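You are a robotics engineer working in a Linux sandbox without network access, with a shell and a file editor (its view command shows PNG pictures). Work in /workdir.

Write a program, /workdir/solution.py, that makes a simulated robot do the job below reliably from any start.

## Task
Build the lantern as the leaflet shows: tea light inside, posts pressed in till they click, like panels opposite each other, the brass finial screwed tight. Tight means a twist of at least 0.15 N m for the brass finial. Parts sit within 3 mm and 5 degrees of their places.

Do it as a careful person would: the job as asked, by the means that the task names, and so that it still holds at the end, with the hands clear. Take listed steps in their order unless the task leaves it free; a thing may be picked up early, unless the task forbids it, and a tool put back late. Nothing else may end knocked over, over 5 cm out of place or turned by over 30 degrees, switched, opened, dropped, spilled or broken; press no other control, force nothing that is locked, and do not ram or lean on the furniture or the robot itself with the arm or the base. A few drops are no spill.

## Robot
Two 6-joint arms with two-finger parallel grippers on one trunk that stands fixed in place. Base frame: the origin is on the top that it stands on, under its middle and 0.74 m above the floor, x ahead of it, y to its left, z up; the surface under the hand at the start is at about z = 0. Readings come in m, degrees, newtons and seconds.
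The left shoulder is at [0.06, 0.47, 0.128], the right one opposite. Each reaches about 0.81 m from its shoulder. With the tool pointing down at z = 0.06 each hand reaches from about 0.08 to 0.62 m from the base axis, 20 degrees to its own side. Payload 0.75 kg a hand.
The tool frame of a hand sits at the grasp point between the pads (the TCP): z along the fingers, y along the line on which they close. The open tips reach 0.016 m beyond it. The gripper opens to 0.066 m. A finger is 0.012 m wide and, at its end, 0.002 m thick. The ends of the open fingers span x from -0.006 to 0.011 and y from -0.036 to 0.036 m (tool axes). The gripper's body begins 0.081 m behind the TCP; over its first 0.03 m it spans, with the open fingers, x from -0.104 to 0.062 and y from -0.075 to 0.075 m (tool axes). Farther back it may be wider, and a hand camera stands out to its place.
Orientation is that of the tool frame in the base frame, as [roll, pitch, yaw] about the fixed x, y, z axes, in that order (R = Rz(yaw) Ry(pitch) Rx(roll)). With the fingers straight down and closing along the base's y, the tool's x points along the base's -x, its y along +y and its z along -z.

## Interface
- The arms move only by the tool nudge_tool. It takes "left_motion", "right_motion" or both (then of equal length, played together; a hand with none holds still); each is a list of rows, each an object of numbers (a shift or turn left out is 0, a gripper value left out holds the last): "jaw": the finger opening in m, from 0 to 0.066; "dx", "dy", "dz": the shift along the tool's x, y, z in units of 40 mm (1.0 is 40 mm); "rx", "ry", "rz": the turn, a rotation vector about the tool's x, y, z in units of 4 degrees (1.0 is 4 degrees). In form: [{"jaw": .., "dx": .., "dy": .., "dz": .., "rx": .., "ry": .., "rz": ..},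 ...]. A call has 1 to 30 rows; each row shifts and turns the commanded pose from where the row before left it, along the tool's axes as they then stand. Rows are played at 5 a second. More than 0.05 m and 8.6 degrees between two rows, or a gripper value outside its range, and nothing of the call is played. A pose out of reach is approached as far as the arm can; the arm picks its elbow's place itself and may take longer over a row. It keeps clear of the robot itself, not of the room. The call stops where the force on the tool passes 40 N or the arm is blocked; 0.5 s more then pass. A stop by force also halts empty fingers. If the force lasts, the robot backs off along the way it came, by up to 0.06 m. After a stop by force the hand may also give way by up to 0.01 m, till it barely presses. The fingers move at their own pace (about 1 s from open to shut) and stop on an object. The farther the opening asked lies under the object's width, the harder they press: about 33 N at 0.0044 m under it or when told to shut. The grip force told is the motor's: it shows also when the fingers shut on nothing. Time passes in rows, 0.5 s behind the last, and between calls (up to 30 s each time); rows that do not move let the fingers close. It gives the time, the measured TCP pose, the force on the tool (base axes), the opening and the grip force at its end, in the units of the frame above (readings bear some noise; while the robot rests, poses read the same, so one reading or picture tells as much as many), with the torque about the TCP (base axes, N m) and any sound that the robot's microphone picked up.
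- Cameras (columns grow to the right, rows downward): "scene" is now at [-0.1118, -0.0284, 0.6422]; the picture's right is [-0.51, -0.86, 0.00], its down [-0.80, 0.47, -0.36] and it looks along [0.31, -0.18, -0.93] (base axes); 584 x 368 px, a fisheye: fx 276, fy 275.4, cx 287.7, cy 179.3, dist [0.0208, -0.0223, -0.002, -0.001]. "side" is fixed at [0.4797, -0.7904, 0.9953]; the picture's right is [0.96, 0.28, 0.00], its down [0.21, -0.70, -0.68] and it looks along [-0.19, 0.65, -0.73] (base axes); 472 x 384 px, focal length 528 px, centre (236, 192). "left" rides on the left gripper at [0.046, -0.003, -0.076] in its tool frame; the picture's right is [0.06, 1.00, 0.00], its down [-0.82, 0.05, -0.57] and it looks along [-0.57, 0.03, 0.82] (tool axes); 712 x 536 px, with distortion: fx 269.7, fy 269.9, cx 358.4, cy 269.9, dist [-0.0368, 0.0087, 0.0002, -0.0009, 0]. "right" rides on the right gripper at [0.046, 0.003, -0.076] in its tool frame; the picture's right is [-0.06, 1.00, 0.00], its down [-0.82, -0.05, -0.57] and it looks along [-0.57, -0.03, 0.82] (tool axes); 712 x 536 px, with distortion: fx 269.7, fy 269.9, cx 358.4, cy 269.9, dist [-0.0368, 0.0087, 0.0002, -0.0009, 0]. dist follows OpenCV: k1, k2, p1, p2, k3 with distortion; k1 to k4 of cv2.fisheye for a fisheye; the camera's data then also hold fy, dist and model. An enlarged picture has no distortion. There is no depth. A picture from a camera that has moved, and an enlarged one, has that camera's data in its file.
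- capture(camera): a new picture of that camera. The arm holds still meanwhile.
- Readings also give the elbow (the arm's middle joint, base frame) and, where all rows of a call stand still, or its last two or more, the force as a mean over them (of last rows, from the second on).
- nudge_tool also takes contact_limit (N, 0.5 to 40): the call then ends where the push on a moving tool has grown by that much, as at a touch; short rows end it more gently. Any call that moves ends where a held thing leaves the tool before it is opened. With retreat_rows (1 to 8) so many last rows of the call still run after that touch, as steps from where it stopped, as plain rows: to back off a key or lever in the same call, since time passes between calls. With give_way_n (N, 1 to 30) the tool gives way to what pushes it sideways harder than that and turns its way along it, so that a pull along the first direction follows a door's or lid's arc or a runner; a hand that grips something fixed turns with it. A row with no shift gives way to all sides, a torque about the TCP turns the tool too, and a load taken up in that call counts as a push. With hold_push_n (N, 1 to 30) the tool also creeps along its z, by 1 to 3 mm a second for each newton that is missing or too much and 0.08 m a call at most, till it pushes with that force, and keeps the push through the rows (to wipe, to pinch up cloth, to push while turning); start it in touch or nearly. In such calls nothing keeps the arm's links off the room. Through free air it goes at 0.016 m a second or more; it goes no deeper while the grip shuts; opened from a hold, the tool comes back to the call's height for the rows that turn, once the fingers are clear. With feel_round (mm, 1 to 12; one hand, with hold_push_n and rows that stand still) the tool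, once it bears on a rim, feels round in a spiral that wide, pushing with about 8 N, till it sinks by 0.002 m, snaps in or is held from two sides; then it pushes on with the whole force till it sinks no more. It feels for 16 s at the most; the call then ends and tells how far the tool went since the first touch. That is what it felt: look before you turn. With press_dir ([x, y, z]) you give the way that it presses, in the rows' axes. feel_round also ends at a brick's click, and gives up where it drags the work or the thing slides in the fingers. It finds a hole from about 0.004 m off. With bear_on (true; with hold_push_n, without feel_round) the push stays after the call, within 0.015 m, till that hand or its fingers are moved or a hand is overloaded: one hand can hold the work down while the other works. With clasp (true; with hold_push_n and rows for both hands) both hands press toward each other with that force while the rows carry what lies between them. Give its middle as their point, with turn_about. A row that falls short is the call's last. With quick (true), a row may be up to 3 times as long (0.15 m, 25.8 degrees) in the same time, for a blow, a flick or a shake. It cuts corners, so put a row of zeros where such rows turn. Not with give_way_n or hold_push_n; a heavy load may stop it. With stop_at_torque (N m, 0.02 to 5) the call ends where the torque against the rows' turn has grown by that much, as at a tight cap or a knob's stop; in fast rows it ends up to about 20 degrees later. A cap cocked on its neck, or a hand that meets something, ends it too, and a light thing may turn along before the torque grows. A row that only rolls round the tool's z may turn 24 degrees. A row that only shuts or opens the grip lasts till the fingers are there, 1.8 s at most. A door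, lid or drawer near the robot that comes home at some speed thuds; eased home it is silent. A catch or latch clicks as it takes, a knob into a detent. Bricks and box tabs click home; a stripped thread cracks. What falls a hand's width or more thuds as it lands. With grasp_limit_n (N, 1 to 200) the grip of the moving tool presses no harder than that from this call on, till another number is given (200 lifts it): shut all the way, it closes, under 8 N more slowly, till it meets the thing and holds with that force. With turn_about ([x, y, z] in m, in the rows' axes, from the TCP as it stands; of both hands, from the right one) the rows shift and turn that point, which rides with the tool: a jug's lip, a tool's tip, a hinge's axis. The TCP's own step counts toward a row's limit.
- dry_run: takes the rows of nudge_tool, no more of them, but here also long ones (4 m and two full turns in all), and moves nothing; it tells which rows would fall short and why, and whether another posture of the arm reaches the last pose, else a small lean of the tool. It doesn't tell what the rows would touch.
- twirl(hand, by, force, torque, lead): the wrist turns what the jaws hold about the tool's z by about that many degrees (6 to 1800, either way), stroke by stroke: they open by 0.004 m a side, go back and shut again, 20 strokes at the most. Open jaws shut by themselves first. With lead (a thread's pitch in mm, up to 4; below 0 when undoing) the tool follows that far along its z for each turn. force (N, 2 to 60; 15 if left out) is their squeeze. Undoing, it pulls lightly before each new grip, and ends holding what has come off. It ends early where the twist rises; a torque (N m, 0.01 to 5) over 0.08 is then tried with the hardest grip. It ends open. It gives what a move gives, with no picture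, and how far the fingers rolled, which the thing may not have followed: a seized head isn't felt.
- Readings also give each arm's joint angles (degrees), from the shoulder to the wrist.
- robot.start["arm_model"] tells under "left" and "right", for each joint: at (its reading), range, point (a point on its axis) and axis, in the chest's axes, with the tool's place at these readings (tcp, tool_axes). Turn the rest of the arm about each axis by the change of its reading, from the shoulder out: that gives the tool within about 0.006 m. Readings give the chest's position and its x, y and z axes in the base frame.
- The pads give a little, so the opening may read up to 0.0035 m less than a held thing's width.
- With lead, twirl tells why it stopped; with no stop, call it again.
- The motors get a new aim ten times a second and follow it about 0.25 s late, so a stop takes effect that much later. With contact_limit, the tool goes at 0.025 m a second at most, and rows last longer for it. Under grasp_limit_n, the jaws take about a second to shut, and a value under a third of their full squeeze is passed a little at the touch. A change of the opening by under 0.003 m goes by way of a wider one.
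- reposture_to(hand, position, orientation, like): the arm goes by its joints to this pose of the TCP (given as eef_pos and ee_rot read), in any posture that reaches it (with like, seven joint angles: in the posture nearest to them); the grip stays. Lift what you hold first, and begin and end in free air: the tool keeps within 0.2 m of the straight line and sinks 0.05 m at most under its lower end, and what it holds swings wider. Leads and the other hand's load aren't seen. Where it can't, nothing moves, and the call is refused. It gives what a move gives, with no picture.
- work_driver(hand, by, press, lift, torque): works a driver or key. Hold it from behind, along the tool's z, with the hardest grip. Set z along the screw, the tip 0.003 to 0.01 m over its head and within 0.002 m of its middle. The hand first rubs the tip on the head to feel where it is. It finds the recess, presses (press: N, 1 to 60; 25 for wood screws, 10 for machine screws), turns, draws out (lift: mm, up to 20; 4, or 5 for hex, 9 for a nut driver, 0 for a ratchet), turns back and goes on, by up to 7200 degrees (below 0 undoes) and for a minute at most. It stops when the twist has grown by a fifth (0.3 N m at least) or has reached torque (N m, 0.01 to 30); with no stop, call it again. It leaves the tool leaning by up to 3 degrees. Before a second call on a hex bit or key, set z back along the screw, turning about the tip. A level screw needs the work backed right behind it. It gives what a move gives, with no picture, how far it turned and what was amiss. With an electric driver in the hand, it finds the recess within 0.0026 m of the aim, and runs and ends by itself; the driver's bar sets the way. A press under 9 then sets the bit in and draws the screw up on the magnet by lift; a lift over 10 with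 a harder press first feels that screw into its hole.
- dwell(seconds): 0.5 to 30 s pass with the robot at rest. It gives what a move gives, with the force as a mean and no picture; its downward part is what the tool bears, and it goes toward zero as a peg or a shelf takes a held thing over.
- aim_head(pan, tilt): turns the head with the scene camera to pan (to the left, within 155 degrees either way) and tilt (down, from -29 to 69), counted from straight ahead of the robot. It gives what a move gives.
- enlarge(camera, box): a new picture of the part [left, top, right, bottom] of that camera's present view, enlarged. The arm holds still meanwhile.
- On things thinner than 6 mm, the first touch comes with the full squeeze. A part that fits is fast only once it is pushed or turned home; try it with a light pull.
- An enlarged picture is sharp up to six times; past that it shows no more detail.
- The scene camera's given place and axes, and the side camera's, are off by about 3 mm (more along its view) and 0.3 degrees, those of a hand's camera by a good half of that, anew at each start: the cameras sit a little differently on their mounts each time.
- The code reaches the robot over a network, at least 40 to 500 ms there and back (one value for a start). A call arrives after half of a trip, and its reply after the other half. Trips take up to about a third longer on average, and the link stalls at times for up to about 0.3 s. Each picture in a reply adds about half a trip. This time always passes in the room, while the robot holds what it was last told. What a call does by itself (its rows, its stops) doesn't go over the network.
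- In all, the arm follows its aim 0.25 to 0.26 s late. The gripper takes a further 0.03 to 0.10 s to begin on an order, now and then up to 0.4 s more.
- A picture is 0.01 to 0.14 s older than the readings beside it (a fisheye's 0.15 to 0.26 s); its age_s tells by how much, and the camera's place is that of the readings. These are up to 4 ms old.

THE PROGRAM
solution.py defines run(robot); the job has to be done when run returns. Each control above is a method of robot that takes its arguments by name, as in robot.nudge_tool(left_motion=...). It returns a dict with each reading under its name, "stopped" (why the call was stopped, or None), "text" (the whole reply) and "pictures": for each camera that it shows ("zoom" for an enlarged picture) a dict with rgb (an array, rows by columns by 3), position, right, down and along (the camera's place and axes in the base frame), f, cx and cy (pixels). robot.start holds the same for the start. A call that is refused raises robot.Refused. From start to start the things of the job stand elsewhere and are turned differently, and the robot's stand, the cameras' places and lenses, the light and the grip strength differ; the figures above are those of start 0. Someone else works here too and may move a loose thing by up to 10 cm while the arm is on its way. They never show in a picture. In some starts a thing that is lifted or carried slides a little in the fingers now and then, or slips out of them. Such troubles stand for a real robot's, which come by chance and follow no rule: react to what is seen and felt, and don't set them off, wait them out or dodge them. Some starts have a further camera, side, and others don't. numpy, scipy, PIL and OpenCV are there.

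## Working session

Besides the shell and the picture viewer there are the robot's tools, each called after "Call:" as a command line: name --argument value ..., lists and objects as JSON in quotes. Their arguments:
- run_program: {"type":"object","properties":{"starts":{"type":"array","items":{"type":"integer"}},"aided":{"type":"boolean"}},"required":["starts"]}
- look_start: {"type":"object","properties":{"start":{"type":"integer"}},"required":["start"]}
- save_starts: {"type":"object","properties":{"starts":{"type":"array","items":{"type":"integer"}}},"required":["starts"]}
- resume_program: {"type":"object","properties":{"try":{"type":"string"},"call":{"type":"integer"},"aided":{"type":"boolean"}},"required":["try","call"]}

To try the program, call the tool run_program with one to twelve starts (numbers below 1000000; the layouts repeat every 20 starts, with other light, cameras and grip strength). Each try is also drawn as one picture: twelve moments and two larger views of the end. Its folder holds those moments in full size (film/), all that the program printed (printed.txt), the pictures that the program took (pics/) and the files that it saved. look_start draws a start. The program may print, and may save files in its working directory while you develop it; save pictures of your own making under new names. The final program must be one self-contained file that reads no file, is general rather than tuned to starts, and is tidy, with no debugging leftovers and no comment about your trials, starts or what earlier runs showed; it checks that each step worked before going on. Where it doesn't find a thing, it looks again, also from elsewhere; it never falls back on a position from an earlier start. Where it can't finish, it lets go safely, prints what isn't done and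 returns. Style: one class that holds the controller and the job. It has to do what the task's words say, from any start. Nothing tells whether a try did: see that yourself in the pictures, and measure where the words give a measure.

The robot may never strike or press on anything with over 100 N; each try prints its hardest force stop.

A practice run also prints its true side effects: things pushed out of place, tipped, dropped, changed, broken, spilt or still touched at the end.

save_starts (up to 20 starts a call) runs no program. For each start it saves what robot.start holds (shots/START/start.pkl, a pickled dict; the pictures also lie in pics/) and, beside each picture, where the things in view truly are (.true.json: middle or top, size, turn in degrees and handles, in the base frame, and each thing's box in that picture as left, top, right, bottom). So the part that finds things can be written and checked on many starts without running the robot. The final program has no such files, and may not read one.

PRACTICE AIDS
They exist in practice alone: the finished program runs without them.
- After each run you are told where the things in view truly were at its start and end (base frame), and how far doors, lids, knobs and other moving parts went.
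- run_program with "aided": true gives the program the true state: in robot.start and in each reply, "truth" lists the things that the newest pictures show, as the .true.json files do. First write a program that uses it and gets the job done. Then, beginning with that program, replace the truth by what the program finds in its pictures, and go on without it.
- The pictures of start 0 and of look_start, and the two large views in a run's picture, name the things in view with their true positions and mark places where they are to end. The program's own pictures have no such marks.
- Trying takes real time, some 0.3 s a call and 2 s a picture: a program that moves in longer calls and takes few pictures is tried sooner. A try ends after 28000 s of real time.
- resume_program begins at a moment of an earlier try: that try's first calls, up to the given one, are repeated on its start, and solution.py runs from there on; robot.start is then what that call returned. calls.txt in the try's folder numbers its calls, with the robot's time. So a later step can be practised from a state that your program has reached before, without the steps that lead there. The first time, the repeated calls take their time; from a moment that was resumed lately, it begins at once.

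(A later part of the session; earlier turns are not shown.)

```bash
cd /workdir; cat src/f_job.py
```

```text
    # ------------------------------------------------------------------------ taking and setting down

    def holding(self, hand):
        width = self.parts[self.arms[hand].held].shape.width
        return max(width - 0.004, 0.0006) < self.readings[hand + "_width"] < width + 0.004

    def take(self, plan):
        hand, name = plan.hand, plan.name
        part, arm, self.plan_in_hand = self.parts[name], self.arms[hand], plan
        self.note('PLAN', name, hand, mm(part.pose @ plan.grip), round(plan.strain, 1))
        self.make_room(hand)
        self.travel(hand, part.pose @ plan.grip @ pose(UP * -BACK), self.opening_for(name))
        self.confirm(name, hand)
        plan.start, tool = part.pose, part.pose @ plan.grip
        if lean_of(part.pose) < 4:
            tool = pose(carry(tool, PAD), (0, 0, yaw_of(part.pose))) @ pose(-carry(plan.grip, PAD)) @ plan.grip
        self.glide(hand, tool @ pose(UP * -0.012))
        self.approach(hand, tool, tool[:3, 2] * -0.008, slack=1.5 * MM)
        self.set_jaw(hand, 0)
        arm.held, part.hold = name, pose(carry(inverse(self.tool(hand)), tool[:3, 3]) * [1, 0, 1]) @ inverse(plan.grip)
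        self.note('gripped', gmm(tool, self.tool(hand)), self.readings[hand + "_width"])
        if not self.holding(hand):
            raise Mishap(f"the fingers missed the {name}")
        self.glide(hand, raised(self.tool(hand), part.shape.lift), 0.006)

    def confirm(self, name, hand):
        """Measures a part again from close by, and finds it anew if it is gone."""
        part, tool = self.parts[name], self.tool(hand)
        known, middle = part.pose, carry(part.pose, part.shape.corners.mean(0))
        views = [self.look(hand, middle, 420)]
        spread = doubt((1, 1, 0.3), (1, 1, 1.5)) if part.shape.lift > 0.03 else doubt((3, 3, 0.5), (1, 1, 5))
        seen = self.measure(name, part.pose, spread, views)
        if not seen.there:
            views.append(self.look("scene", middle, 110))
            seen = self.measure(name, part.pose, spread, views)
        part.pose = seen.pose
        if not seen.there:
            self.find(name)
            part.pose = min(turned(part.pose, part.shape.turns), key=lambda frame: np.linalg.norm(gap(known, frame)[3:]))
        shift = gap(known, part.pose)
        if np.linalg.norm(shift[:3]) > 0.005 or np.linalg.norm(shift[3:] * [1, 1, 0.4]) > 7 * DEG:
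            self.plan_in_hand = None
            raise Mishap(f"the {name} has moved")
        if not seen.there:
            self.make_room(hand)
            self.travel(hand, tool, self.opening_for(name))

    def move_base(self, frame):
        """Notes where the base is, with all that is fitted to it."""
        for part in self.parts.values():
            if part.seat is not None:
                part.pose = frame @ part.seat

    def measure_hold(self, hand, views):
        """Measures how the held part sits in the fingers, in which it may have slid."""
        name, tool = self.arms[hand].held, self.tool(hand)
        part = self.parts[name]
        guess = tool @ part.hold
        pivot = carry(tool, PAD) - guess[:3, 3]
        seen = self.measure(name, guess, doubt((2, 1, 2), (1.5, 3, 1.5), tool, pivot), views)
        if seen.match < 0.3:
            wider = [self.measure(name, guess, doubt((size, 1, size), (1.5, 1.6 * size, 2), tool, pivot), views) for size in (4, 8)]
            seen = max([seen] + wider, key=lambda each: each.match + 0.015 * (each is seen))
        part.pose, part.hold = seen.pose, inverse(tool) @ seen.pose

    def measure_lantern(self, views):
        """Measures where the seats are: by the base, or by the roof once that is on."""
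        name = "base" if self.parts["roof"].seat is None else "roof"
        part = self.parts[name]
        for size in (1.5, 4):
            seen = self.measure(name, part.pose, doubt((size, size, 0.3 if name == "roof" else 0.1), (0.07, 0.07, size)), views)
            if seen.there:
                self.move_base(seen.pose @ inverse(part.seat))
                return True
        return False

    def inspect(self, hand):
        """Measures the held part and its seat in the same pictures."""
        if not self.holding(hand):
            raise Mishap(f"the {self.arms[hand].held} has slipped")
        foot = (self.tool(hand) @ self.parts[self.arms[hand].held].hold)[:3, 3]
        views = [self.look(hand, foot, 440), self.look("scene", foot * [0.5, 0.5, 1] + UP * 0.02, 110)]
        self.measure_hold(hand, views)
        self.measure_lantern(views)

    def seat(self):
        """Where the part whose turn it is belongs."""
        return self.parts["base"].pose @ self.steps[0][1]

    def height(self, hand, goal):
        return (self.tool(hand) @ self.parts[self.arms[hand].held].hold - goal)[2, 3]

    def lower(self, hand, goal, start, end, pace):
        """Takes the held part straight from one height over a pose to another, and tells how far it stays above that."""
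        grip = inverse(self.parts[self.arms[hand].held].hold)
        heights = np.linspace(start, end, int(abs(end - start) / pace) + 2)
        self.follow(hand, [self.posture_for(hand, raised(goal, height) @ grip) for height in heights], gain=0)
        return self.height(hand, goal) - end

    def let_go(self, hand):
        name = self.arms[hand].held
        self.parts[name].pose = self.tool(hand) @ self.parts[name].hold
        self.bear_down(hand)
        self.set_jaw(hand, self.opening_for(name))
        self.draw_back(hand)

    def draw_back(self, hand):
        self.arms[hand].held = None
        tool, skin, solids = self.tool(hand), self.hand_skin(self.readings[hand + "_width"]), self.obstacles(hand)
        back = AWAY
        for farther in (0.035, 0.05):
            end = tool @ pose(UP * -farther)
            joints = self.posture_for(hand, end)
            if not reachable(joints) or self.clearance(hand, joints, end, skin, solids) < 0.001:
                break
            back = farther
        self.glide(hand, tool @ pose(UP * -back), 0.008)

    def set_down(self, plan):
        """Puts the held part on a free place, and finds how it has come to rest."""
        hand, goal, part = plan.hand, plan.goal, self.parts[plan.name]
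        self.travel(hand, raised(goal, part.shape.lift) @ inverse(part.hold))
        self.measure_hold(hand, [self.look(hand, goal[:3, 3], 440), self.look("scene", goal[:3, 3], 110)])
        self.approach(hand, raised(goal, part.shape.lift - 0.01) @ inverse(part.hold), UP * 0.006, part.hold[:3, 3])
        self.lower(hand, goal, part.shape.lift - 0.012, -0.001, 0.003)
        self.let_go(hand)
        self.plan_in_hand = None
        views = [self.look(hand, goal[:3, 3], 480), self.look("scene", goal[:3, 3], 110)]
        seen = self.measure(plan.name, goal, doubt((2, 2, 1), (1, 1, 3)), views)
        if seen.there and lean_of(goal) < 4:
            part.pose = seen.pose
        else:
            self.find(plan.name, views)

    def shift(self, name):
        """Sets out to move a part to where it is easier to go on, if there is such a place."""
        plan = self.plan_detour(name, self.parts[name].pose, self.fixtures() + self.part_solids([name]))
        if plan:
            plan.detour = True
            self.take(plan)
        return plan is not None

    # ------------------------------------------------------------------------ fitting

    def tap_in(self, hand, turn):
        """Takes the held part down past each rim, from a little higher again and again till it finds the way."""
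        part = self.parts[self.arms[hand].held]
        self.travel(hand, raised(self.seat() @ turn, part.shape.rims[0] + HOVER) @ inverse(part.hold))
        self.inspect(hand)
        for rim in part.shape.rims:
            for attempt in range(12):
                if attempt % 3 == 2:
                    self.lower(hand, self.seat() @ turn, rim, rim + 0.005, 0.004)
                    self.inspect(hand)
                stray = min(attempt // 2, 5) * 0.25 * MM * np.array([np.cos(2.4 * attempt), np.sin(2.4 * attempt), 0])
                aim = pose(stray) @ self.seat() @ turn
                self.approach(hand, raised(aim, rim) @ inverse(part.hold), UP * 0.006, part.hold[:3, 3], 0.3, 1.0 * MM)
                aimed = gmm(self.seat() @ turn, self.tool(hand) @ part.hold)
                short = self.lower(hand, aim, rim + 0.0005, rim - 0.004, 0.0016)
                self.note('TRY', part.kind, rim, aimed, gmm(self.seat() @ turn, self.tool(hand) @ part.hold), self.readings[hand + "_wrist_force"], 'IN' if short < 0.002 else 'blocked')
                if short < 0.002:
                    break
            else:
                raise Mishap(f"the {part.kind} doesn't go in")
        if part.kind != "finial":
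            self.lower(hand, self.seat() @ turn, rim - 0.004, -0.001, 0.004)
            self.note('down', gmm(self.seat() @ turn, self.tool(hand) @ part.hold), self.readings[hand + "_wrist_force"])

    def leanings(self, hand, tool_for, leans):
        """The diagonals toward which the held part can lean over its seat, each with its lean, the best first."""
        name = self.arms[hand].held
        skin, solids = self.hand_skin(self.readings[hand + "_width"]), self.fixtures() + self.part_solids([name])
        options = [(self.strain(hand, tool_for(way, lean), 0.004, 0.022, skin, solids) - lean, way, lean)
                   for way in np.c_[CORNERS, np.zeros(4)] for lean in leans]
        return [option[1:] for option in sorted(options, key=lambda option: option[0]) if option[0] < np.inf]

    def tip_on(self, hand, turn):
        """Leans the held step so far that the stud, bearing on the top of its hole, brings the hole's bottom
        right over the square stem; then takes it down and levels it."""
        step = self.parts[self.arms[hand].held]
        stud, stem = np.array(step.shape.rims) / MM

        def tool_for(way, lean, offset=0, height=stud):
            foot = np.r_[way[:2] * offset, height] * MM
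            return self.seat() @ pose(foot, np.cross(UP, way) * lean) @ turn @ inverse(step.hold)

        def move(way, *stations):
            self.follow(hand, [self.posture_for(hand, tool_for(way, *station)) for station in stations], gain=0)
            foot = (inverse(self.seat()) @ self.tool(hand) @ step.hold)[:3, 3] / MM
            self.note('  move', np.round(np.hstack(stations[-1]), 1), '->', np.round(way[:2] * foot[:2], 1), round(foot[2], 1), self.readings[hand + "_wrist_force"])
            return way[:2] * foot[:2], foot[2]

        for way, lean in self.leanings(hand, tool_for, (6.5, 5))[:4]:
            self.travel(hand, tool_for(way, lean, 0, stud + 10))
            self.inspect(hand)
            for stray in np.array([(-0.3, -0.3), (0.7, -0.9), (-0.9, 0.7), (-1.2, -1.2)]):
                self.approach(hand, tool_for(way, lean, stray, stud + 0.5), UP * 0.006, step.hold[:3, 3], 0.3, 1.0 * MM)
                offset, height = move(way, *[(lean, stray, stud - depth) for depth in (0, 1.5, 3, 4.5)])
                if height < stud - 2.5:
                    break
            else:
                move(way, (lean, 0, stud + 4), (lean, 0, stud + 10))
                continue
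            for push in (1.6, 2.6, 0.8, 3.4):
                move(way, *[(lean, push * share, stem + rise) for share, rise in ((0.3, 5), (0.7, 3.5), (1, 2.5), (1, 2))])
                offset, height = move(way, *[(lean, push, stem - depth) for depth in (0, 1.5, 3, 4.5, 5)])
                if height < stem - 2.3:
                    offset = np.clip(offset - 0.4, -1.5, 1.5)
                    move(way, *[(lean * share, offset, stem - 6 + 2 * share) for share in (0.7, 0.4, 0.15, 0)])
                    move(way, *[(0, offset, height) for height in np.linspace(stem - 7, -1, int(stem / 3))])
                    return
            move(way, *[(lean, 0, height) for height in np.linspace(stem + 2, stud + 10, 7)])
        raise Mishap(f"the {step.kind} doesn't go on")

    def slip_in(self, hand, turn):
        """Leans the held post so that one corner of its foot dips into the socket, draws that corner into the
        socket's own, stands the post up and presses it till it clicks."""
        post, rim = self.parts[self.arms[hand].held], SHAPES["post"].rims[0]

        def tool_for(way, lean, inset=3, height=-3):
            corner = np.r_[way[:2] * (8.4 - inset), height] * MM + UP * rim
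            return self.seat() @ pose(corner, np.cross(UP, way) * lean) @ pose(way * -0.008) @ turn @ inverse(post.hold)

        def move(way, *stations):
            self.follow(hand, [self.posture_for(hand, tool_for(way, *station)) for station in stations], gain=0)
            corner = (carry(inverse(self.seat()) @ self.tool(hand) @ post.hold @ inverse(turn), way * 0.008) - UP * rim) / MM
            self.note('  move', np.round(np.hstack(stations[-1]), 1), '->', np.round(8.4 - way[:2] * corner[:2], 1), round(corner[2], 1), self.readings[hand + "_wrist_force"])
            return 8.4 - way[:2] * corner[:2], corner[2]

        def dive(way, lean, sink):
            """Where the corner is once it has gone down the socket's corner; None if it hasn't."""
            dip, aim = 13.8 * np.tan(lean * DEG), np.full(2, -1.5)
            self.approach(hand, tool_for(way, lean, 3, 1), UP * 0.006, post.hold[:3, 3], 0.2, 1.5 * MM)
            inset, height = move(way, *[(lean, 3, height) for height in np.linspace(0, -dip - 2, 4)])
            for _ in range(4):
                if -dip - 2.2 < height < -0.3 * dip:
                    inset, height = move(way, *[(lean, 3 + (aim - 3) * share, -dip - sink) for share in (0.3, 0.7, 1, 1)])
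                if -dip - 2.2 < height < -0.3 * dip:
                    inset, height = move(way, *[(lean, aim, -dip - depth) for depth in (2, 3.5, 5, 6)])
                aim = aim - np.clip(inset + 1.2, 0.5, 2.5)
            if height <= -dip - 2.2:
                return np.clip(inset, -1, 1.5)
            move(way, (lean, 2, 0), (lean, 3, 4), (lean, 3, 9))
            return None

        for way, lean in self.leanings(hand, tool_for, (8, 5.5, 3))[:3]:
            self.travel(hand, tool_for(way, lean, 3, 9))
            for sink in (0.5, 1.5):
                self.inspect(hand)
                inset = dive(way, lean, sink)
                if inset is not None:
                    clicks = self.clicks
                    move(way, *[(lean * share, inset - 0.6 * share, -8 + 3 * share) for share in (0.8, 0.6, 0.4, 0.2, 0.05, 0)])
                    move(way, (0, inset, -9.5), (0, inset, -10.5))
                    return self.press_post(hand, clicks)
        raise Mishap("a post doesn't go into its socket")

    def press_post(self, hand, clicks):
        for force in (4, 7, 10, 14, 18, 24):
            if self.clicks > clicks or self.height(hand, self.seat()) < -0.005:
                break
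            self.bear_down(hand, (force - 1.5, force), 1, self.parts[self.arms[hand].held].hold[:3, 3])
            self.note('pressed', force, round(self.height(hand, self.seat()) / MM, 1), self.readings[hand + "_wrist_force"])

    def press_roof(self, spot, opening, most):
        """Presses straight down on a spot of the roof's plate with the fingertips, till all posts have clicked.

        The force rises and falls in small steps, each from where the arm then is, so that it never bears sideways.
        """
        roof, skin, solids = self.parts["roof"], self.hand_skin(opening), self.fixtures() + self.part_solids()
        options = [(self.strain(hand, roof.pose @ grip, 0.01, 0.02, skin, solids) + tilt / 10, hand, grip)
                   for hand in HANDS for tilt in (0, 10, 25) for yaw in range(0, 360, 90)
                   for grip in [grasp(yaw, tilt, np.r_[spot, 18.1 + 0.1 * tilt] * MM)]]
        strain, hand, grip = min(options, key=lambda option: option[0])
        self.note('PRESS', spot, hand, mm(roof.pose @ grip), round(strain, 1), self.clicks)
        if strain == np.inf:
            return
        self.make_room(hand)
        self.travel(hand, raised(roof.pose @ grip, 0.018), opening)
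        self.measure_lantern([self.look(hand, roof.pose[:3, 3], 560), self.look("scene", roof.pose[:3, 3], 110)])
        tool = roof.pose @ grip
        self.approach(hand, raised(tool, 0.002), UP * 0.006, slack=2 * MM)
        for _ in range(8):
            height = self.tool(hand)[2, 3]
            self.bear_down(hand, (2.5, 2.5), 1)
            self.note(' sink', gmm(tool, self.tool(hand)), self.readings[hand + "_wrist_force"], self.clicks)
            if height - self.tool(hand)[2, 3] < 0.5 * MM and self.tool(hand)[2, 3] < tool[2, 3] - 1.5 * MM:
                break
        force = 3
        while self.clicks < len(CORNERS) and force < most and self.tool(hand)[2, 3] > tool[2, 3] - 0.014:
            force += 3
            self.bear_down(hand, (force - 1.5, force), 1)
            self.note(' press', force, gmm(tool, self.tool(hand)), self.readings[hand + "_wrist_force"], self.clicks)
        for force in np.arange(force - 1, -3, -3):
            self.bear_down(hand, (force + 1.5, force), -1)
            self.note(' ease', force, gmm(tool, self.tool(hand)), self.readings[hand + "_wrist_force"], self.clicks)
        self.bear_down(hand, (-3, -6, -10), -1)
        self.glide(hand, raised(tool, 0.018), 0.004)
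        self.note(' lift', gmm(tool, self.tool(hand)), self.readings[hand + "_wrist_force"], self.clicks)

    def click_posts(self):
        """Presses on the roof till all posts that were knocked loose have clicked home again."""
        middle = [((0, 0), WIDEST, 33)] * 2
        for spot, opening, most in (middle + [((46 * x, 46 * y), 0, 12) for x, y in CORNERS]) * 3 + middle:
            if self.clicks < len(CORNERS):
                self.press_roof(spot, opening, most)

    def regrip(self, hand, axis):
        """Lets go of the finial, winds the wrist back, and takes it again with the wrist's axis on the stud's."""
        arm = self.arms[hand]
        self.bear_down(hand)
        self.set_jaw(hand, 0.05)
        arm.held = None
        tool = moved(self.tool(hand), np.r_[0, 0, 0, np.cross(self.tool(hand)[:3, 2], axis)])
        tool[2, 3] = self.seat()[2, 3] + 0.030
        self.glide(hand, tool, 0.004)
        self.roll(hand, -STROKE - arm.planned[5] / DEG, 23)
        tool = self.tool_at(hand, arm.planned)
        self.measure_lantern([self.look(hand, self.seat()[:3, 3], 560)])
        tool[:3, 3] = carry(self.seat(), UP * 0.0208)
        self.approach(hand, tool, UP * 0.005, np.zeros(3), slack=1.0 * MM)
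        self.bear_down(hand)
        self.set_jaw(hand, 0)
        arm.held = "finial"
        self.note('grip', gmm(tool, self.tool(hand)), self.readings[hand + "_width"])
        if not self.holding(hand):
            raise Mishap("the finial is not where it was")

    def screw_on(self, plan, angle, **options):
        """Turns the finial on, and gives the twist that the wrist reads then; None if something stopped it."""
        arm = self.arms[plan.hand]
        start = arm.planned[5]
        stopped = self.roll(plan.hand, angle, 8, **options)
        plan.turned += max((arm.planned[5] - start) / DEG, 2)
        self.note('turn', int(plan.turned), gmm(self.seat(), self.tool(plan.hand))[:3], self.readings[plan.hand + "_width"], self.readings[plan.hand + "_wrist_force"], self.readings[plan.hand + "_wrist_torque"], self.tr() if angle != 10 else '')
        return None if stopped else self.readings[plan.hand + "_wrist_torque"][2]

    def run_down(self, plan):
        """Turns fast while the finial can't have met its seat yet, and tells whether that took the whole stroke."""
        while plan.turned < FREE_RUN and self.stroke_left(plan.hand) > 3:
            self.bear_down(plan.hand, (4,))
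            twist = self.screw_on(plan, min(self.stroke_left(plan.hand), 100), stop_at_torque=0.2)
            if twist is None:
                return False
            self.idle_twists.append(twist)
        return self.stroke_left(plan.hand) <= 3

    def tighten(self, plan):
        """Turns on by small steps till the twist is well over what is asked, but not far once the fingers may slip."""
        hand, idle, twists, loaded = plan.hand, np.median(self.idle_twists or [TIGHT]), [0], 0
        while self.twist < 1.5 * TIGHT and loaded < 5 and self.stroke_left(hand) > 0 and self.holding(hand):
            if len(twists) % 8 == 1 and not loaded:
                self.bear_down(hand, (4,))
            twist = self.screw_on(plan, 10 if twists[-1] < 0.03 and self.twist < 0.1 else 4)
            twists.append(0 if twist is None else twist - idle)
            self.twist = max(self.twist, np.mean(twists[-2:]))
            loaded += loaded > 0 or np.mean(twists[-2:]) > 0.1
        self.setbacks["slips"] += loaded == 5
        self.note('TIGHTEN', round(idle, 3), np.round(twists, 2), round(self.twist, 3), self.tr())

    def stroke_left(self, hand):
        return STROKE - self.arms[hand].planned[5] / DEG

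    def screw(self, plan):
        """Screws the finial down stroke by stroke and tightens it."""
        tool = plan.goal @ plan.grip
        if plan.turned is not None:
            self.make_room(plan.hand)
            self.travel(plan.hand, raised(tool, 0.015), 0.05)
        plan.turned = plan.turned or 0
        while self.twist < 1.25 * TIGHT and self.setbacks["slips"] < 3 and plan.turned < 2 * FREE_RUN:
            self.regrip(plan.hand, tool[:3, 2])
            if not self.run_down(plan):
                self.tighten(plan)
        plan.screwed = True

    # ------------------------------------------------------------------------ the job

    def fetch(self):
        """Takes a part for the next step; if none can be had as things lie, moves it or a neighbour instead."""
        self.keep_track()
        names = [name for name, part in self.parts.items() if part.kind == self.steps[0][0] and part.seat is None]
        plan = None
        for name in names:
            plan = self.plan_fitting(name, self.parts[name].pose, plan.strain if plan else np.inf) or plan
        if plan:
            plan.turn = inverse(self.seat()) @ plan.goal
            self.take(plan)
            return
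        others = [name for name in LOOSE if self.parts[name].seat is None and name not in names]
        others.sort(key=lambda name: min(np.linalg.norm(self.parts[name].pose[:2, 3] - frame[:2, 3])
                                         for frame in (self.parts[names[0]].pose, self.seat())))
        self.setbacks["shifts"] += 1
        if self.setbacks["shifts"] > 8 or not any(self.shift(name) for name in names + others[:2]):
            raise Unfinished(f"the {self.steps[0][0]} can't be gripped")

    def spot_over_seat(self, name, hand):
        """Looks for a part in the next seat or caught above it, if need be from elsewhere too; None if it isn't there."""
        part = self.parts[name]
        part.pose, middle = self.seat(), carry(self.seat(), part.shape.corners.mean(0))
        views = [self.look(hand, middle, 520), self.look("scene", middle, 110)]
        for again in (False, True):
            views += self.peer(middle) if again else []
            self.measure_lantern(views)
            seen = max([self.measure(name, raised(self.seat(), height), doubt((1.5, 1.5, 2), (1.5, 1.5, 3)), views)
                        for height in (0, 0.005, part.shape.rims[-1])], key=lambda each: each.there + each.match)
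            self.note('SEATED', name, gmm(self.seat(), seen.pose), seen.there)
            if seen.there and (again or in_place(seen.pose, self.seat())):
                return seen.pose
        return None

    def settle(self, plan):
        """Looks what became of a part that has left the fingers; if it sits in its seat, that step is done."""
        name, (kind, seat) = plan.name, self.steps[0]
        part, base = self.parts[name], self.parts["base"]
        last, frame = part.pose, None if plan.detour else self.spot_over_seat(name, plan.hand)
        part.pose = last if frame is None else frame
        done = frame is not None and in_place(frame, self.seat()) and (kind != "finial" or plan.screwed)
        if done or frame is None or plan.turned is None:
            self.plan_in_hand = None
        if frame is None:
            self.find(name)
        elif done:
            self.steps.pop(0)
            part.seat, part.pose = seat, base.pose @ seat
            if kind == "post":
                base.shape = joined(base.shape, self.parts.pop(name).shape, seat)
            self.check(str(len(self.steps)))
        return done

    def fit_next(self):
        if not self.steps:
            return
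        if self.plan_in_hand is None:
            self.fetch()
        plan, kind = self.plan_in_hand, self.steps[0][0]
        if plan.detour:
            self.set_down(plan)
            return
        if plan.turned is None:
            way = {"post": self.slip_in, "copper step": self.tip_on, "black step": self.tip_on}.get(kind, self.tap_in)
            way(plan.hand, plan.turn)
        if kind == "finial":
            self.screw(plan)
        self.let_go(plan.hand)
        if not self.settle(plan):
            raise Mishap(f"the {kind} doesn't sit in its place")

    def recover(self):
        """After a mishap: lifts the part that is still held, or looks for the one that has left the fingers."""
        plan = self.plan_in_hand
        if plan is None:
            return
        hand, part = plan.hand, self.parts[plan.name]
        self.setbacks[plan.option] += 1
        if self.arms[hand].held is None and plan.turned is None:
            self.plan_in_hand = None
        elif self.arms[hand].held and self.holding(hand) and plan.turned is None:
            over = np.linalg.norm((self.tool(hand) @ part.hold - self.seat())[:2, 3]) < 0.02
            self.glide(hand, raised(self.tool(hand), max(0.005, over * (part.shape.rims[0] + HOVER - self.height(hand, self.seat())))), 0.005)
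            if self.setbacks[plan.option] >= 2:
                plan.goal, plan.detour = plan.start, True
        else:
            if self.arms[hand].held:
                self.let_go(hand)
            self.settle(plan)

    def clear_the_way(self, name):
        """Moves a part that would be hard to get at beside the built lantern, while that is still easy."""
        frame = self.parts[name].pose
        if self.plan_in_hand is None and np.hypot(*frame[:2, 3]) < 0.2 and name != self.steps[0][0]:
            if not self.plan_fitting(name, frame, 2.8):
                self.shift(name)
        if self.plan_in_hand:
            self.set_down(self.plan_in_hand)

    def persist(self, action, *arguments):
        """Does something, and again after each mishap."""
        troubled = False
        while True:
            try:
                if troubled:
                    self.recover()
                return action(*arguments)
            except Mishap as mishap:
                self.note('MISHAP', mishap)
                troubled = True
                self.setbacks["mishaps"] += 1
                if self.setbacks["mishaps"] > 16:
                    raise Unfinished(str(mishap)) from mishap

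    def build(self):
        try:
            self.survey()
            for name in LOOSE:
                self.persist(self.clear_the_way, name)
            while self.steps:
                self.persist(self.fit_next)
            self.persist(self.click_posts)
            if self.clicks < len(CORNERS):
                print("Not done: a post is not clicked home.")
            if self.twist < TIGHT:
                print("Not done: the finial is not tight.")
        except (Unfinished, Mishap, self.robot.Refused) as trouble:
            print(f"Stopped: {trouble}. Not done: {', '.join(kind for kind, _ in self.steps) or 'pressing the posts home'}.")
        self.finish()

    def finish(self):
        """Puts back what is still held and takes both hands clear."""
        plan = self.plan_in_hand
        for hand in HANDS:
            try:
                if self.arms[hand].held and self.holding(hand) and plan.turned is None:
                    plan.goal = plan.start
                    self.set_down(plan)
                elif self.arms[hand].held:
                    self.let_go(hand)
                self.park(hand)
            except (Unfinished, Mishap, self.robot.Refused) as trouble:
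                print(f"The {hand} hand is not parked: {trouble}.")
```

```bash
cd /workdir; sed -n 1,112p src/c_arm.py
```

```text
# ---------------------------------------------------------------------------- the controller

JOINT_AXES = np.eye(3)[[2, 1, 1, 2, 1, 2]]
JOINT_RANGE = np.array([[-170, -88, 9, -110, 10, -168], [170, 78, 160, 110, 122, 168]]) * DEG
FRICTION = np.array([0.34, 0.39, 0.33, 0.12, 0.12, 0.26]) * DEG
STIFFNESS = np.array([70, 200, 220, 25, 75, 12])
LEVERS = np.array([0.55, 0.55, 0.4, 0.25, 0.25, 0.2])
ELBOW = (-0.06, 0, 0.295)
WIDEST = 0.066
BACK = 0.045
AWAY = 0.02
HOVER = 0.01
STROKE = 150
FREE_RUN = 2050
TIGHT = 0.15


def grasp(yaw, tilt, at=(0, 0, 0)):
    """The tool's pose with its pads at a point and its fingers leaning from straight down toward a bearing."""
    result = pose(turn=(0, 0, yaw)) @ pose(turn=(0, 180 - tilt, 0))
    result[:3, 3] = at - result[:3, :3] @ PAD
    return result


def reachable(joints):
    return ((joints > JOINT_RANGE[0]) & (joints < JOINT_RANGE[1])).all()


def in_place(frame, seat):
    miss = gap(seat, frame)
    return np.linalg.norm(miss[:3]) < 0.004 and np.linalg.norm(miss[3:5]) < 5 * DEG


def new_part(kind, frame=None):
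    """A part of the kit: its pose if known, its pose in the tool's frame while held, and in the base's once fitted."""
    return SimpleNamespace(kind=kind, shape=SHAPES[kind], pose=frame, hold=None, seat=None)


class Unfinished(Exception):
    """The job can't go on."""


class Mishap(Exception):
    """A step went wrong, and is worth another try."""


class Lantern:
    def __init__(self, robot):
        self.robot = robot
        self.readings = dict(robot.start)
        self.plain = dict(robot.start["pictures"])
        self.stand = np.eye(4)
        self.scene = None
        self.mat_colours = {}
        self.parts = {}
        self.steps = list(STEPS)
        self.clicks = 0
        self.idle_twists = []
        self.twist = 0
        self.plan_in_hand = None
        self.setbacks = Counter()
        self.arms = {hand: self.describe_arm(hand) for hand in HANDS}

    def ask(self, control, **arguments):
        reply = getattr(self.robot, control)(**arguments)
        self.readings.update(reply)
        heard = str(reply.get("heard", ""))
        self.clicks += heard.count("snap") - heard.count("pop")
        if "commanded pose is now the measured one" in reply["text"]:
            for hand in HANDS:
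                if hand + "_motion" in arguments or hand == arguments.get("hand"):
                    self.arms[hand].aim, self.arms[hand].planned = self.read_pose(hand), None
        return reply

    # ------------------------------------------------------------------------ the arms' model

    def describe_arm(self, hand):
        model = self.robot.start["arm_model"][hand]
        points = np.array([model["point"][joint] for joint in (1, 3, 5)] + [model["tcp"]])
        upper, fore, tool = np.linalg.norm(np.diff(points, axis=0), axis=1)
        errors = np.tile([0.8 * MM] * 3 + [0.1 * DEG] * 3, (8, 1))
        errors[0], errors[7] = [5 * MM] * 3 + [0.6 * DEG] * 3, [1.7 * MM] * 3 + [0.2 * DEG] * 3
        errors[6] *= 0.1
        errors[1:7, 3:] += JOINT_AXES * DEG
        read = self.read_pose(hand)
        return SimpleNamespace(shoulder=points[0] + self.readings["chest position"], lengths=(upper, fore, tool),
                               mount=inverse(read) @ lens_pose(self.plain[hand]), aim=read, planned=None,
                               sag=np.zeros(6), way=np.zeros(6),
                               error_sizes=errors.ravel(), errors=np.zeros((8, 6)), sightings=[], held=None)

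    def read_pose(self, hand):
        turn = Rotation.from_euler("xyz", self.readings[hand + "_ee_rot"], degrees=True).as_rotvec(degrees=True)
        return pose(self.readings[hand + "_eef_pos"], turn)

    def links(self, hand, joints):
        """The frames of the arm's foot, its six joints and the tool, as the motors reckon them."""
        upper, fore, tool = self.arms[hand].lengths
        frames = [pose(self.arms[hand].shoulder)]
        for angle, axis, length in zip(joints, JOINT_AXES, (0, 0, upper, fore, 0, 0)):
            frames.append(frames[-1] @ pose(UP * length, axis * angle / DEG))
        return frames + [frames[-1] @ pose(UP * tool)]

    def joints(self, hand, read):
        upper, fore, tool = self.arms[hand].lengths
        x, y, z = read[:3, 3] - tool * read[:3, 2] - self.arms[hand].shoulder
        waist = np.arctan2(y, x)
        elbow = np.arccos(np.clip((x * x + y * y + z * z - upper ** 2 - fore ** 2) / (2 * upper * fore), -1, 1))
        shoulder = np.arctan2(np.hypot(x, y), z) - np.arctan2(fore * np.sin(elbow), upper + fore * np.cos(elbow))
        wrist = (pose(turn=(0, -(shoulder + elbow) / DEG, 0)) @ pose(turn=(0, 0, -waist / DEG)) @ read)[:3, :3]
        return np.array([waist, shoulder, elbow, np.arctan2(wrist[1, 2], wrist[0, 2]),
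```

```bash
cd /workdir; cat src/d_look.py src/e_plan.py
```

```text
    # ------------------------------------------------------------------------ looking

    def look(self, camera, target, span):
        """An enlarged picture, so many pixels of the plain one wide, around a place."""
        plain = self.plain[camera]
        height, width = plain["rgb"].shape[:2]
        lens = self.scene if camera == "scene" else self.tool(camera) @ self.arms[camera].mount
        half = np.array([span, span if camera == "scene" else span * height / width]) / 2
        middle = np.clip(raw_pixels(plain, carry(inverse(lens), [target]))[0], half, np.array([width, height]) - half)
        box = [int(round(edge)) for edge in np.r_[middle - half, middle + half]]
        picture = self.ask("enlarge", camera=camera, box=box)["pictures"]["zoom"]
        view = SimpleNamespace(rgb=picture["rgb"], f=picture["f"], centre=np.array([picture["cx"], picture["cy"]]) - 0.5,
                               lens=lens, located=False)
        if camera != "scene":
            read = lens_pose(picture)
            view.lens = self.warp(camera, self.lens_frames(camera, read)) @ read
            sure = len(self.arms[camera].sightings) >= 3
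            found = locate(view, 0 if sure else 3)
            if found and (not sure or (abs(gap(view.lens, found.lens)) < [4 * MM] * 3 + [DEG] * 3).all()):
                self.calibrate(camera, read, found.lens, found.covariance)
                self.mat_colours.setdefault(camera, found.colour)
                view.lens, view.located = found.lens, True
        view.tones = edge_image(view)
        view.colours = colour_masks(view, self.mat_colours.get(camera, self.mat_colours.get("scene", 0)))
        view.robot = [solid for hand in HANDS for solid in self.arm_solids(hand, hand != camera)]
        return view

    def screen(self, name, views):
        """Notes in each picture what may hide a part."""
        others = self.fixtures() + self.part_solids([name])
        for view in views:
            view.screens = others + view.robot
        return views

    def measure(self, name, guess, spread, views):
        """Fits a part to pictures, and judges by its edges and its colour whether it is really there."""
        form = self.parts[name].shape
        seen = fit(form, guess, spread, self.screen(name, views))
        loose = form.colour and self.parts[name].seat is None
        seen.share = share_of(form.colour, carry(seen.pose, form.body), views) if loose else 1
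        telling = form.colour in ("copper", "brass") and seen.share > 0.75
        seen.there = seen.match > (0.17 if telling else 0.24 if seen.share > 0.4 else 0.37) and seen.points > 30
        return seen

    def find_board(self):
        """Finds the green mat in the scene camera's view, and with its grid the camera's true pose."""
        for pan, tilt in ((0, 62), (12, 56), (-12, 66)):
            self.ask("aim_head", pan=pan, tilt=tilt)
            self.plain["scene"] = self.ask("capture", camera="scene")["pictures"]["scene"]
            self.scene = read = lens_pose(self.plain["scene"])
            view = self.look("scene", on_plane(read, UP)[0], 280)
            logs = np.log(cv2.GaussianBlur(view.rgb.astype(np.float32), (0, 0), 2) + 8)
            green = (logs[..., 1] - logs[..., 0]) * (logs[..., 1] > np.log(60)) - (logs[..., 1] <= np.log(60))
            green = np.clip(green, *np.percentile(green, (35, 92))).astype(np.float32)
            cells = level_grid(0.5, 0.6, 0.004, MAT)
            pattern = bare_mat(cells[90:185, 65:235], UP * 99).astype(np.float32)
            trials = []
            for yaw in range(-15, 16, 3):
                frame = pose((0.3, 0, 0), (0, 0, yaw))
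                flat = sample(green, pixels(view, carry(frame, cells)))
                _, score, _, (column, row) = cv2.minMaxLoc(cv2.matchTemplate(flat, pattern, cv2.TM_CCOEFF))
                trials.append((score, yaw, frame @ pose(((row - 90) * 0.004, (column - 65) * 0.004, 0))))
            view.lens = inverse(max(trials)[2]) @ read
            found = locate(view, 2)
            if found:
                self.scene, self.mat_colours["scene"] = found.lens, found.colour
                origin = on_plane(read, unit(inverse(self.scene)[:3, 3]), 0.0)[0]
                self.stand = inverse(pose(origin, (0, 0, yaw_of(read @ inverse(self.scene)))))
                if self.measure("base", pose(UP * MAT), doubt((2, 2, 0.1), (0.05, 0.05, 1)), [self.overview()]).there:
                    return
        raise Unfinished("the board is not in sight")

    def overview(self):
        return self.look("scene", np.array([-0.02, 0, 0]), 280)

    def scene_views(self):
        return [self.look("scene", np.array([-0.02, y, 0]), 180) for y in (0.17, -0.17)]

    def peer(self, spot):
        """A picture of a spot from above, by the hand that gets there most easily."""
        solids, skin = self.fixtures() + self.part_solids(), self.hand_skin(WIDEST)
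        options = [(self.strain(hand, tool, 0.01, 0.01, skin, solids, 3) + height * 12 + tilt / 50, hand, tool)
                   for hand in HANDS if self.arms[hand].held is None
                   for height in (0.17, 0.25) for tilt in (-15, 0) for yaw in range(-120, 121, 30)
                   for tool in [grasp(yaw, tilt, spot * [1, 1, 0] + carry(pose(turn=(0, 0, yaw)), (0.02, 0, height)))]]
        strain, hand, tool = min(options, key=lambda option: option[0])
        if strain == np.inf:
            return []
        self.make_room(hand)
        self.travel(hand, tool, WIDEST)
        return [self.look(hand, spot, 480)]

    def floors(self, name):
        """The level solids on which a part may have come to rest and be seen."""
        flat = [other for other in ("base", "roof") if self.parts[name].shape.colour != "black"
                and other in self.parts and self.parts[other].pose is not None]
        return [BOARD, HOLDER, RACK] + [solid for other in flat
                                        for solid in placed(SHAPES[other].solids[:2], self.parts[other].pose)]

    def search(self, name, views):
        """The best fit of a part among the places where the pictures show its colour, or None."""
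        form, floors, fits = self.parts[name].shape, self.floors(name), []
        for places in likely_places(form, self.screen(name, views), floors):
            close = sorted(views, key=lambda view: -shown(view, places[0][0] + form.body).sum() * view.f
                           / np.linalg.norm(view.lens[:3, 3] - places[0][0]))[:3]
            for spot, yaw, lean in places:
                guesses = [resting(form, spot, yaw, lean, 0, floors)]
                rim = carry(guesses[0], form.solids[0].corners)
                heights = floor_at(rim, floors)
                if not lean and np.ptp(heights) > 0:
                    down = np.round(unit((rim - rim.mean(0)).T @ (heights.mean() - heights) * [1, 1, 0]))
                    bearing = np.arctan2(down[1], down[0]) / DEG
                    slope = np.ptp(heights) / np.ptp(rim @ down) / DEG
                    guesses += [resting(form, spot, bearing, slope * share, yaw - bearing, floors) for share in (1, 1.6)]
                tilt = 3 if lean or len(guesses) > 1 else 0.3
                fits += [self.measure(name, guess, doubt((3.5, 3.5, tilt / 2), (tilt, tilt, 8), about=guess[:3, :3] @ form.middle),
                                      close) for guess in guesses]
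            best = max(fits, key=lambda seen: seen.there + seen.match * (1 + seen.share))
            if best.there:
                return self.measure(name, best.pose, doubt((1, 1, 0.5), (1, 1, 2)), views)
        return max(fits, key=lambda seen: seen.match * seen.share, default=None)

    def find(self, name, views=()):
        """Finds a part in these pictures, else in new ones of the scene camera, else from above all over the table."""
        part, views = self.parts[name], list(views)
        last, part.pose = np.zeros(3) if part.pose is None else part.pose[:3, 3], None
        spots = sorted(LOOKOUTS, key=lambda spot: np.linalg.norm(spot - last) * last.any())
        peered = []
        for attempt in range(len(spots) + 4):
            seen = self.search(name, views) if views else None
            spot = carry(seen.pose, part.shape.middle) if seen else None
            fresh = seen and seen.share > 0.3 and all(np.linalg.norm(spot - old) > 0.03 for old in peered)
            if seen and seen.there and not (fresh and (seen.points < 200 or lean_of(seen.pose) > LYING)):
                part.pose = seen.pose
                return
            if fresh:
                peered.append(spot)
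                views += self.peer(spot)
            elif attempt == 0:
                self.make_room()
                views += self.scene_views()
            elif spots:
                views += self.peer(spots.pop(0))
        raise Unfinished(f"the {name} is nowhere to be seen")

    def survey(self):
        """Finds the board, learns the arms' errors over its grid, and finds every part."""
        for hand in HANDS:
            self.follow(hand, list(np.linspace(self.posture(hand), self.joints(hand, self.parking(hand)), 12)[1:]), WIDEST)
        self.parts["base"] = new_part("base", pose(UP * MAT))
        self.parts["base"].seat = np.eye(4)
        self.find_board()
        self.parts.update({f"post {index + 1}": new_part("post", hole) for index, hole in enumerate(POST_HOLES)})
        self.parts.update({f"panel {index + 1}": new_part("tree panel", slot) for index, slot in enumerate(PANEL_SLOTS)})
        views = self.scene_views()
        for hand, side in zip(HANDS, (1, -1)):
            for yaw, tilt, x, y, z in VANTAGES:
                if len(self.arms[hand].sightings) < 3:
                    self.travel(hand, grasp(yaw * side, tilt, np.array([x, y * side, z])))
                    view = self.look(hand, on_plane(self.tool(hand) @ self.arms[hand].mount, np.array([0, -0.25, 1]))[0], 480)
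                    views += [view] * view.located
            self.park(hand)
            if len(self.arms[hand].sightings) < 3:
                raise Unfinished(f"the {hand} hand's camera doesn't make out the mat")
        for name, part in self.parts.items():
            seen = self.measure(name, part.pose, doubt((1, 1, 0.2), (0.5, 0.5, 1)), views)
            part.pose = seen.pose if seen.there else None
        for name in LOOSE:
            self.parts[name] = new_part(name)
        for name, part in self.parts.items():
            if part.pose is None:
                self.find(name, views)
        self.sort_panels(views)

    def sort_panels(self, views):
        """Tells the copper panels from the gold ones."""
        def redness(name):
            face = carry(self.parts[name].pose, np.r_[PANEL.body, PANEL.points * [0.92, 0, 0.92] + UP * 0.004])
            return share_of("copper", face, self.screen(name, views)) - share_of("brass", face, views)
        names = sorted([name for name, part in self.parts.items() if part.shape is PANEL], key=redness)
        for name in names[:2]:
            self.parts[name].kind = "sunburst panel"

    def keep_track(self):
        """Looks whether the loose parts are still where they were, and finds those that aren't."""
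        view = self.overview()
        for name in LOOSE:
            part = self.parts[name]
            if part.seat is None:
                seen = self.measure(name, part.pose, doubt((1, 1, 0.3), (0.3, 0.3, 1)), [view])
                if not seen.there and (seen.share < 0.25 or (name == "roof" and seen.points > 100)):
                    self.find(name)

    # ------------------------------------------------------------------------ planning grips

    def opening_for(self, name):
        return min(self.parts[name].shape.width + 0.016, WIDEST)

    def grips(self, name, frame):
        """The tool's poses in the frame of a part that has this pose, in groups of like ones, the best group first."""
        form = self.parts[name].shape
        if lean_of(frame) > LYING:
            height = form.grips[0][1] * MM
            waist = carry(frame, UP * np.clip(height, 0.010, 0.05))
            waist[2] = max(waist[2], floor_at(waist) + 0.0125)
            bearing = np.arctan2(frame[1, 2], frame[0, 2]) / DEG
            return [[inverse(frame) @ grasp(bearing + flip, tilt, waist)]
                    for flip, tilt in ((180, 52), (0, -42), (180, 40), (0, 0), (180, 0), (0, 25), (180, 25), (0, -25), (180, -25))]
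        groups = []
        for tilt, height in form.grips:
            tips = 0.007 * np.cos(tilt * DEG) + max(0.007 * np.sin(tilt * DEG), -0.005 * np.sin(tilt * DEG))
            groups.append([grasp(yaw, tilt, UP * (height * MM + tips)) for yaw in np.arange(form.turns) * 360 / form.turns])
        return groups

    def strain(self, hand, tool, back, lift, skin, solids, limit=np.inf):
        """How awkward it is to have the tool here, to draw it back and to raise it; endless if over the limit."""
        joints = self.joints(hand, inverse(self.stand) @ tool)
        if not reachable(joints):
            return np.inf
        poses = [tool] + [tool @ pose(UP * -share * back) for share in (0.2, 0.55, 1)]
        poses += [raised(tool, height) for height in np.linspace(0, lift, int(lift / 0.03) + 2)[1:]]
        error = inverse(self.warp(hand, self.links(hand, joints)[:7]))
        postures = np.array([self.joints(hand, error @ each) for each in poses])
        _, _, elbow, roll, pitch, twist = postures.T / DEG
        effort = ((max(0, 45 - elbow.min()) / 25) ** 2 + (abs(roll).max() / 70) ** 2
                  + (max(0, 35 - pitch.min()) / 15) ** 2 + (abs(twist).max() / 170) ** 4)
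        if effort > limit or not reachable(postures):
            return np.inf
        room = []
        for joints, each in zip(postures, poses):
            room.append(self.clearance(hand, joints, each, skin, solids))
            if room[-1] < 0:
                return np.inf
        effort += 2 * max(0, 1 - min(room[1:]) / 0.008)
        return effort if effort < limit else np.inf

    def easiest(self, hand, name, tools, back, lift, solids, limit=np.inf):
        """The least strain of these poses of the tool at a part, and which of them has it."""
        skin, best = self.hand_skin(self.opening_for(name)), None
        for index, tool in enumerate(tools):
            strain = self.strain(hand, tool, back, lift, skin, solids, best[0] if best else limit)
            best = best if strain == np.inf else (strain, index)
        return best

    def plan(self, name, start, goals, rise, solids, groups=None, limit=np.inf):
        """The hand and grip that suit both taking a part at one pose and setting it down at one of some others."""
        best, form = None, self.parts[name].shape
        for rank, grips in enumerate(groups or self.grips(name, start)):
            if distances(carry(grips[0], PALM_SKIN), form.solids).min() < 0.005:
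                continue
            for hand in HANDS:
                option = (name, hand, rank)
                extra = 0.15 * rank + self.setbacks[option]
                spare = (best.strain if best else limit) - extra
                take = self.easiest(hand, name, [start @ grip for grip in grips], BACK, form.lift, solids, spare)
                put = take and self.easiest(hand, name, [goal @ grips[take[1]] for goal in goals], AWAY, rise, solids,
                                            spare - take[0])
                if put:
                    best = SimpleNamespace(name=name, hand=hand, grip=grips[take[1]], start=start, goal=goals[put[1]],
                                           strain=take[0] + put[0] + extra, option=option, detour=False, turned=None, screwed=False)
        return best

    def site(self, name):
        """The solids that will stand about when a part's turn comes, and the pose of its seat."""
        kinds = [kind for kind, _ in self.steps]
        turn, base = kinds.index(self.parts[name].kind), self.parts["base"].pose
        gone = [other for other, part in self.parts.items() if part.kind in kinds[:turn] and part.seat is None]
        built = [solid for kind, seat in self.steps[:turn] for solid in placed(SHAPES[kind].solids, base @ seat)]
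        return self.fixtures() + self.part_solids([name, *gone]) + built, base @ self.steps[turn][1]

    def plan_fitting(self, name, start, limit=np.inf):
        """A plan that ends with the part in its seat."""
        part, (solids, seat) = self.parts[name], self.site(name)
        rise = part.shape.rims[0] + HOVER
        if lean_of(start) > LYING and part.kind != "post":
            return None
        if part.kind != "finial":
            return self.plan(name, start, turned(seat, part.shape.turns), rise, solids, limit=limit)
        # The wrist screws it on, so it is held along its axis; that leans a little if the arm is too short otherwise.
        for lean, most in ((0, 3), (1.5, 3), (3, 4), (4.5, limit)):
            axes = [unit(np.cross(seat[:3, 3] - carry(self.stand, arm.shoulder), UP)) for arm in self.arms.values()]
            goals = [goal for axis in axes for goal in turned(moved(seat, np.r_[0, 0, 0, axis * lean * DEG]), 6)]
            plan = self.plan(name, start, goals, rise, solids, self.grips(name, start)[:1], most)
            if plan:
                return plan
        return None

    def free_spots(self, name, solids):
        """Level places with room around them that both arms reach, the best first."""
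        spots = np.array([(x, y, 0) for x in np.arange(-0.2, 0.17, 0.02) for y in np.arange(-0.26, 0.27, 0.02)])
        spots[:, 2] = floor_at(spots)
        size = np.linalg.norm(self.parts[name].shape.corners - self.parts[name].shape.middle, axis=1).max()
        low, high = [distances(spots + UP * height, solids[2:]).min(1) for height in (0.008, 0.1)]
        reach = np.max([np.linalg.norm(spots - carry(self.stand, arm.shoulder), axis=1) for arm in self.arms.values()], 0)
        level = abs(distances(spots, [BOARD_SIDES])[:, 0]) > size + 0.004
        merit = np.minimum(low - size, 0.04) + np.minimum(high, 0.1) - 0.4 * np.maximum(reach, 0.55)
        merit[~level | (low < size + 0.012)] = -np.inf
        chosen = []
        while len(chosen) < 6 and merit.max() > -np.inf:
            chosen.append(spots[merit.argmax()])
            merit[np.linalg.norm(spots - chosen[-1], axis=1) < 0.06] = -np.inf
        return chosen

    def plan_detour(self, name, start, solids, again=True):
        """A plan that sets the part down somewhere from where it is easier to go on: upright, if it lies."""
        part, lean = self.parts[name], lean_of(start)
        leans = [0] if lean < LYING else [lean] if part.kind == "post" else [max(0, lean - 94), *[lean] * again]
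        spots = self.free_spots(name, solids + self.site(name)[0][2:])
        for lean, spot in [(lean, spot) for lean in leans for spot in spots]:
            goals = [resting(part.shape, spot, yaw, lean) for yaw in range(0, 360, 30)]
            for _ in range(1 if lean < LYING else 6):
                plan = self.plan(name, start, goals, HOVER, solids)
                if not plan:
                    break
                after = plan.goal if lean > LYING else resting(part.shape, spot, yaw_of(plan.goal), 0)
                if self.plan_fitting(name, after, 4) or (lean > LYING and again and self.plan_detour(name, after, solids, False)):
                    return plan
                goals = [goal for goal in goals if abs(gap(goal, plan.goal)).max() > 0.6]
        return None
```

```bash
cd /workdir; cat dev/devtail.py dev/main.py dev/n.sh dev/tw.py dev/lg.py; ls runs | tail -20
```

```text
import pickle, time, os
class Dev(Lantern):
    log=[]; count=0; t0=time.time()
    def ask(self,control,**kw):
        try: r=super().ask(control,**kw)
        finally: Dev.count+=1
        Dev.log.append(dict(n=Dev.count,name=control,kw=kw,r={k:v for k,v in r.items() if k!='pictures'},aim={h:a.aim.copy() for h,a in self.arms.items()}))
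        if r.get('stopped'): self.note('STOP',control,r['stopped'])
        if r.get('heard'): self.note('HEARD',r['heard'])
        return r
    def note(self,*a): print(f"[{Dev.count} {self.readings['clock']:.0f}s]",*a,file=open('notes.txt','a'))
    def check(self,tag):
        pickle.dump({k:v for k,v in self.__dict__.items() if k not in('robot','note')},open(f'ck_{tag}.pkl','wb')); self.note('checkpoint',tag)
    def restore(self,path):
        self.__dict__.update(pickle.load(open(path,'rb'))); self.readings.update(self.robot.start)
    def measure(self,name,guess,spread,views):
        r=super().measure(name,guess,spread,views)
        self.note('fit',name,mm(r.pose),'d',gmm(guess,r.pose),round(float(r.match),2),round(float(r.share),2),r.points,'' if r.there else '**')
        if not self.quiet: sheet([draw(v,[(self.parts[name].shape,r.pose)],crop=400) for v in views],len(views),f'fit_{Dev.count:03d}_{name.replace(" ","")}.png')
        return r
    quiet=False
    def search(self,name,views):
        self.quiet=True; note=self.note; self.note=lambda *a: None
        try: r=super().search(name,views)
        finally: self.quiet=False; del self.note
        self.note('SEARCH',name,len(views),*((mm(r.pose),round(float(r.match),2),round(float(r.share),2),r.points,r.there) if r else ()))
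        if r: sheet([draw(v,[(self.parts[name].shape,r.pose)],crop=300) for v in views[-4:]],4,f'search_{Dev.count:03d}_{name.replace(" ","")}.png')
        return r
    def keep_track(self):
        self.quiet=True
        try: super().keep_track()
        finally: self.quiet=False
    def tr(self,names=('brass finial','lantern roof','lantern base')):
        if 'truth' not in self.readings: return ''
        r=self.ask('capture',camera='scene'); T={t['name']:t for t in r['truth']}
        return [(np.round(np.array(T[n]['centre'])*1000).astype(int).tolist(),int(T[n].get('yaw'))) for n in names if n in T]
    def dump(self): pickle.dump(Dev.log,open('log.pkl','wb')); print('real',round(time.time()-Dev.t0))
def run(robot):
    x=Dev(robot)
    try: main(x)
    except Exception:
        import traceback; x.note('CRASH',traceback.format_exc()); print('CRASH')
    finally: x.dump()
def resumed(robot,path):
    x=Dev.__new__(Dev); x.robot=robot; x.restore(path); return x
def main(x):
    x.build(); x.note('END',x.clicks,len(x.steps),dict(x.setbacks),x.tr())
sed 's/  */ /g; s/\[ /[/g' runs/$1/notes.txt | sed "s/np.float64//g" | cut -c1-170
import sys,re
for l in open(f'/workdir/runs/{sys.argv[1]}/notes.txt'):
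    n=int(l[1:].split()[0]) if l[0]=='[' and l[1].isdigit() else 0
    if not int(sys.argv[2])<=n<=int(sys.argv[3]): continue
    if re.search(r'\] (twist|turn|grip|STOP|HEARD|MISHAP)',l):
        l=l.strip().replace('; the commanded pose is now the measured one','').replace('nudge_tool stopped in','')
        m=re.findall(r'\(\[(\d+), (-?\d+), (\d+)\], (-?\d+)\)',l)
        if len(m)>=3:
            l=l[:l.index('[([')]+f"rel {(int(m[0][3])-int(m[1][3]))%360} z{m[0][2]} roof {m[1][0]},{m[1][1]},{m[1][2]} {m[1][3]} base {m[2][3]}"
        print(re.sub(r' +',' ',l))
import sys,pickle
exec(''.join(open(f'/workdir/src/{n}.py').read() for n in('a_geom','b_vision','c_arm'))+'\n'+open('/workdir/dev/dv.py').read())
run,h,a,b=sys.argv[1],sys.argv[2],int(sys.argv[3]),int(sys.argv[4])
L=pickle.load(open(f'/workdir/runs/{run}/log.pkl','rb')); s=int(run.split('start')[1])%20
x=Lantern(SimpleNamespace(start=pickle.load(open(f'/workdir/shots/{s}/start.pkl','rb'))))
for e in L[a-1:b]:
    if e['name'] in('enlarge','capture'): continue
    x.readings.update(e['r']); T=x.read_pose(h); rows=e['kw'].get(h+'_motion',[])
    print(e['n'],len(rows),{k:v for k,v in e['kw'].items() if 'motion' not in k and k!='press_dir'},'at',np.round(T[:3,3]*1e3,1),'aim-read',gmm(T,e['aim'][h]),'lag',np.round((x.joints(h,e['aim'][h])-x.posture(h))/DEG,2),'F',e['r'][h+'_wrist_force'],(e['r']['text'].split('head pan, tilt')[1].split('\n',1)[1:] or [''])[0][:150].replace('\n',' ') if len(sys.argv)>5 else '')
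030_start200
030_start201
030_start204
030_start206
030_start208
030_start213
031_start221
031_start224
031_start225
031_start228
031_start234
031_start237
032_start300
032_start302
032_start303
032_start306
032_start307
032_start310
032_start312
032_start315
```

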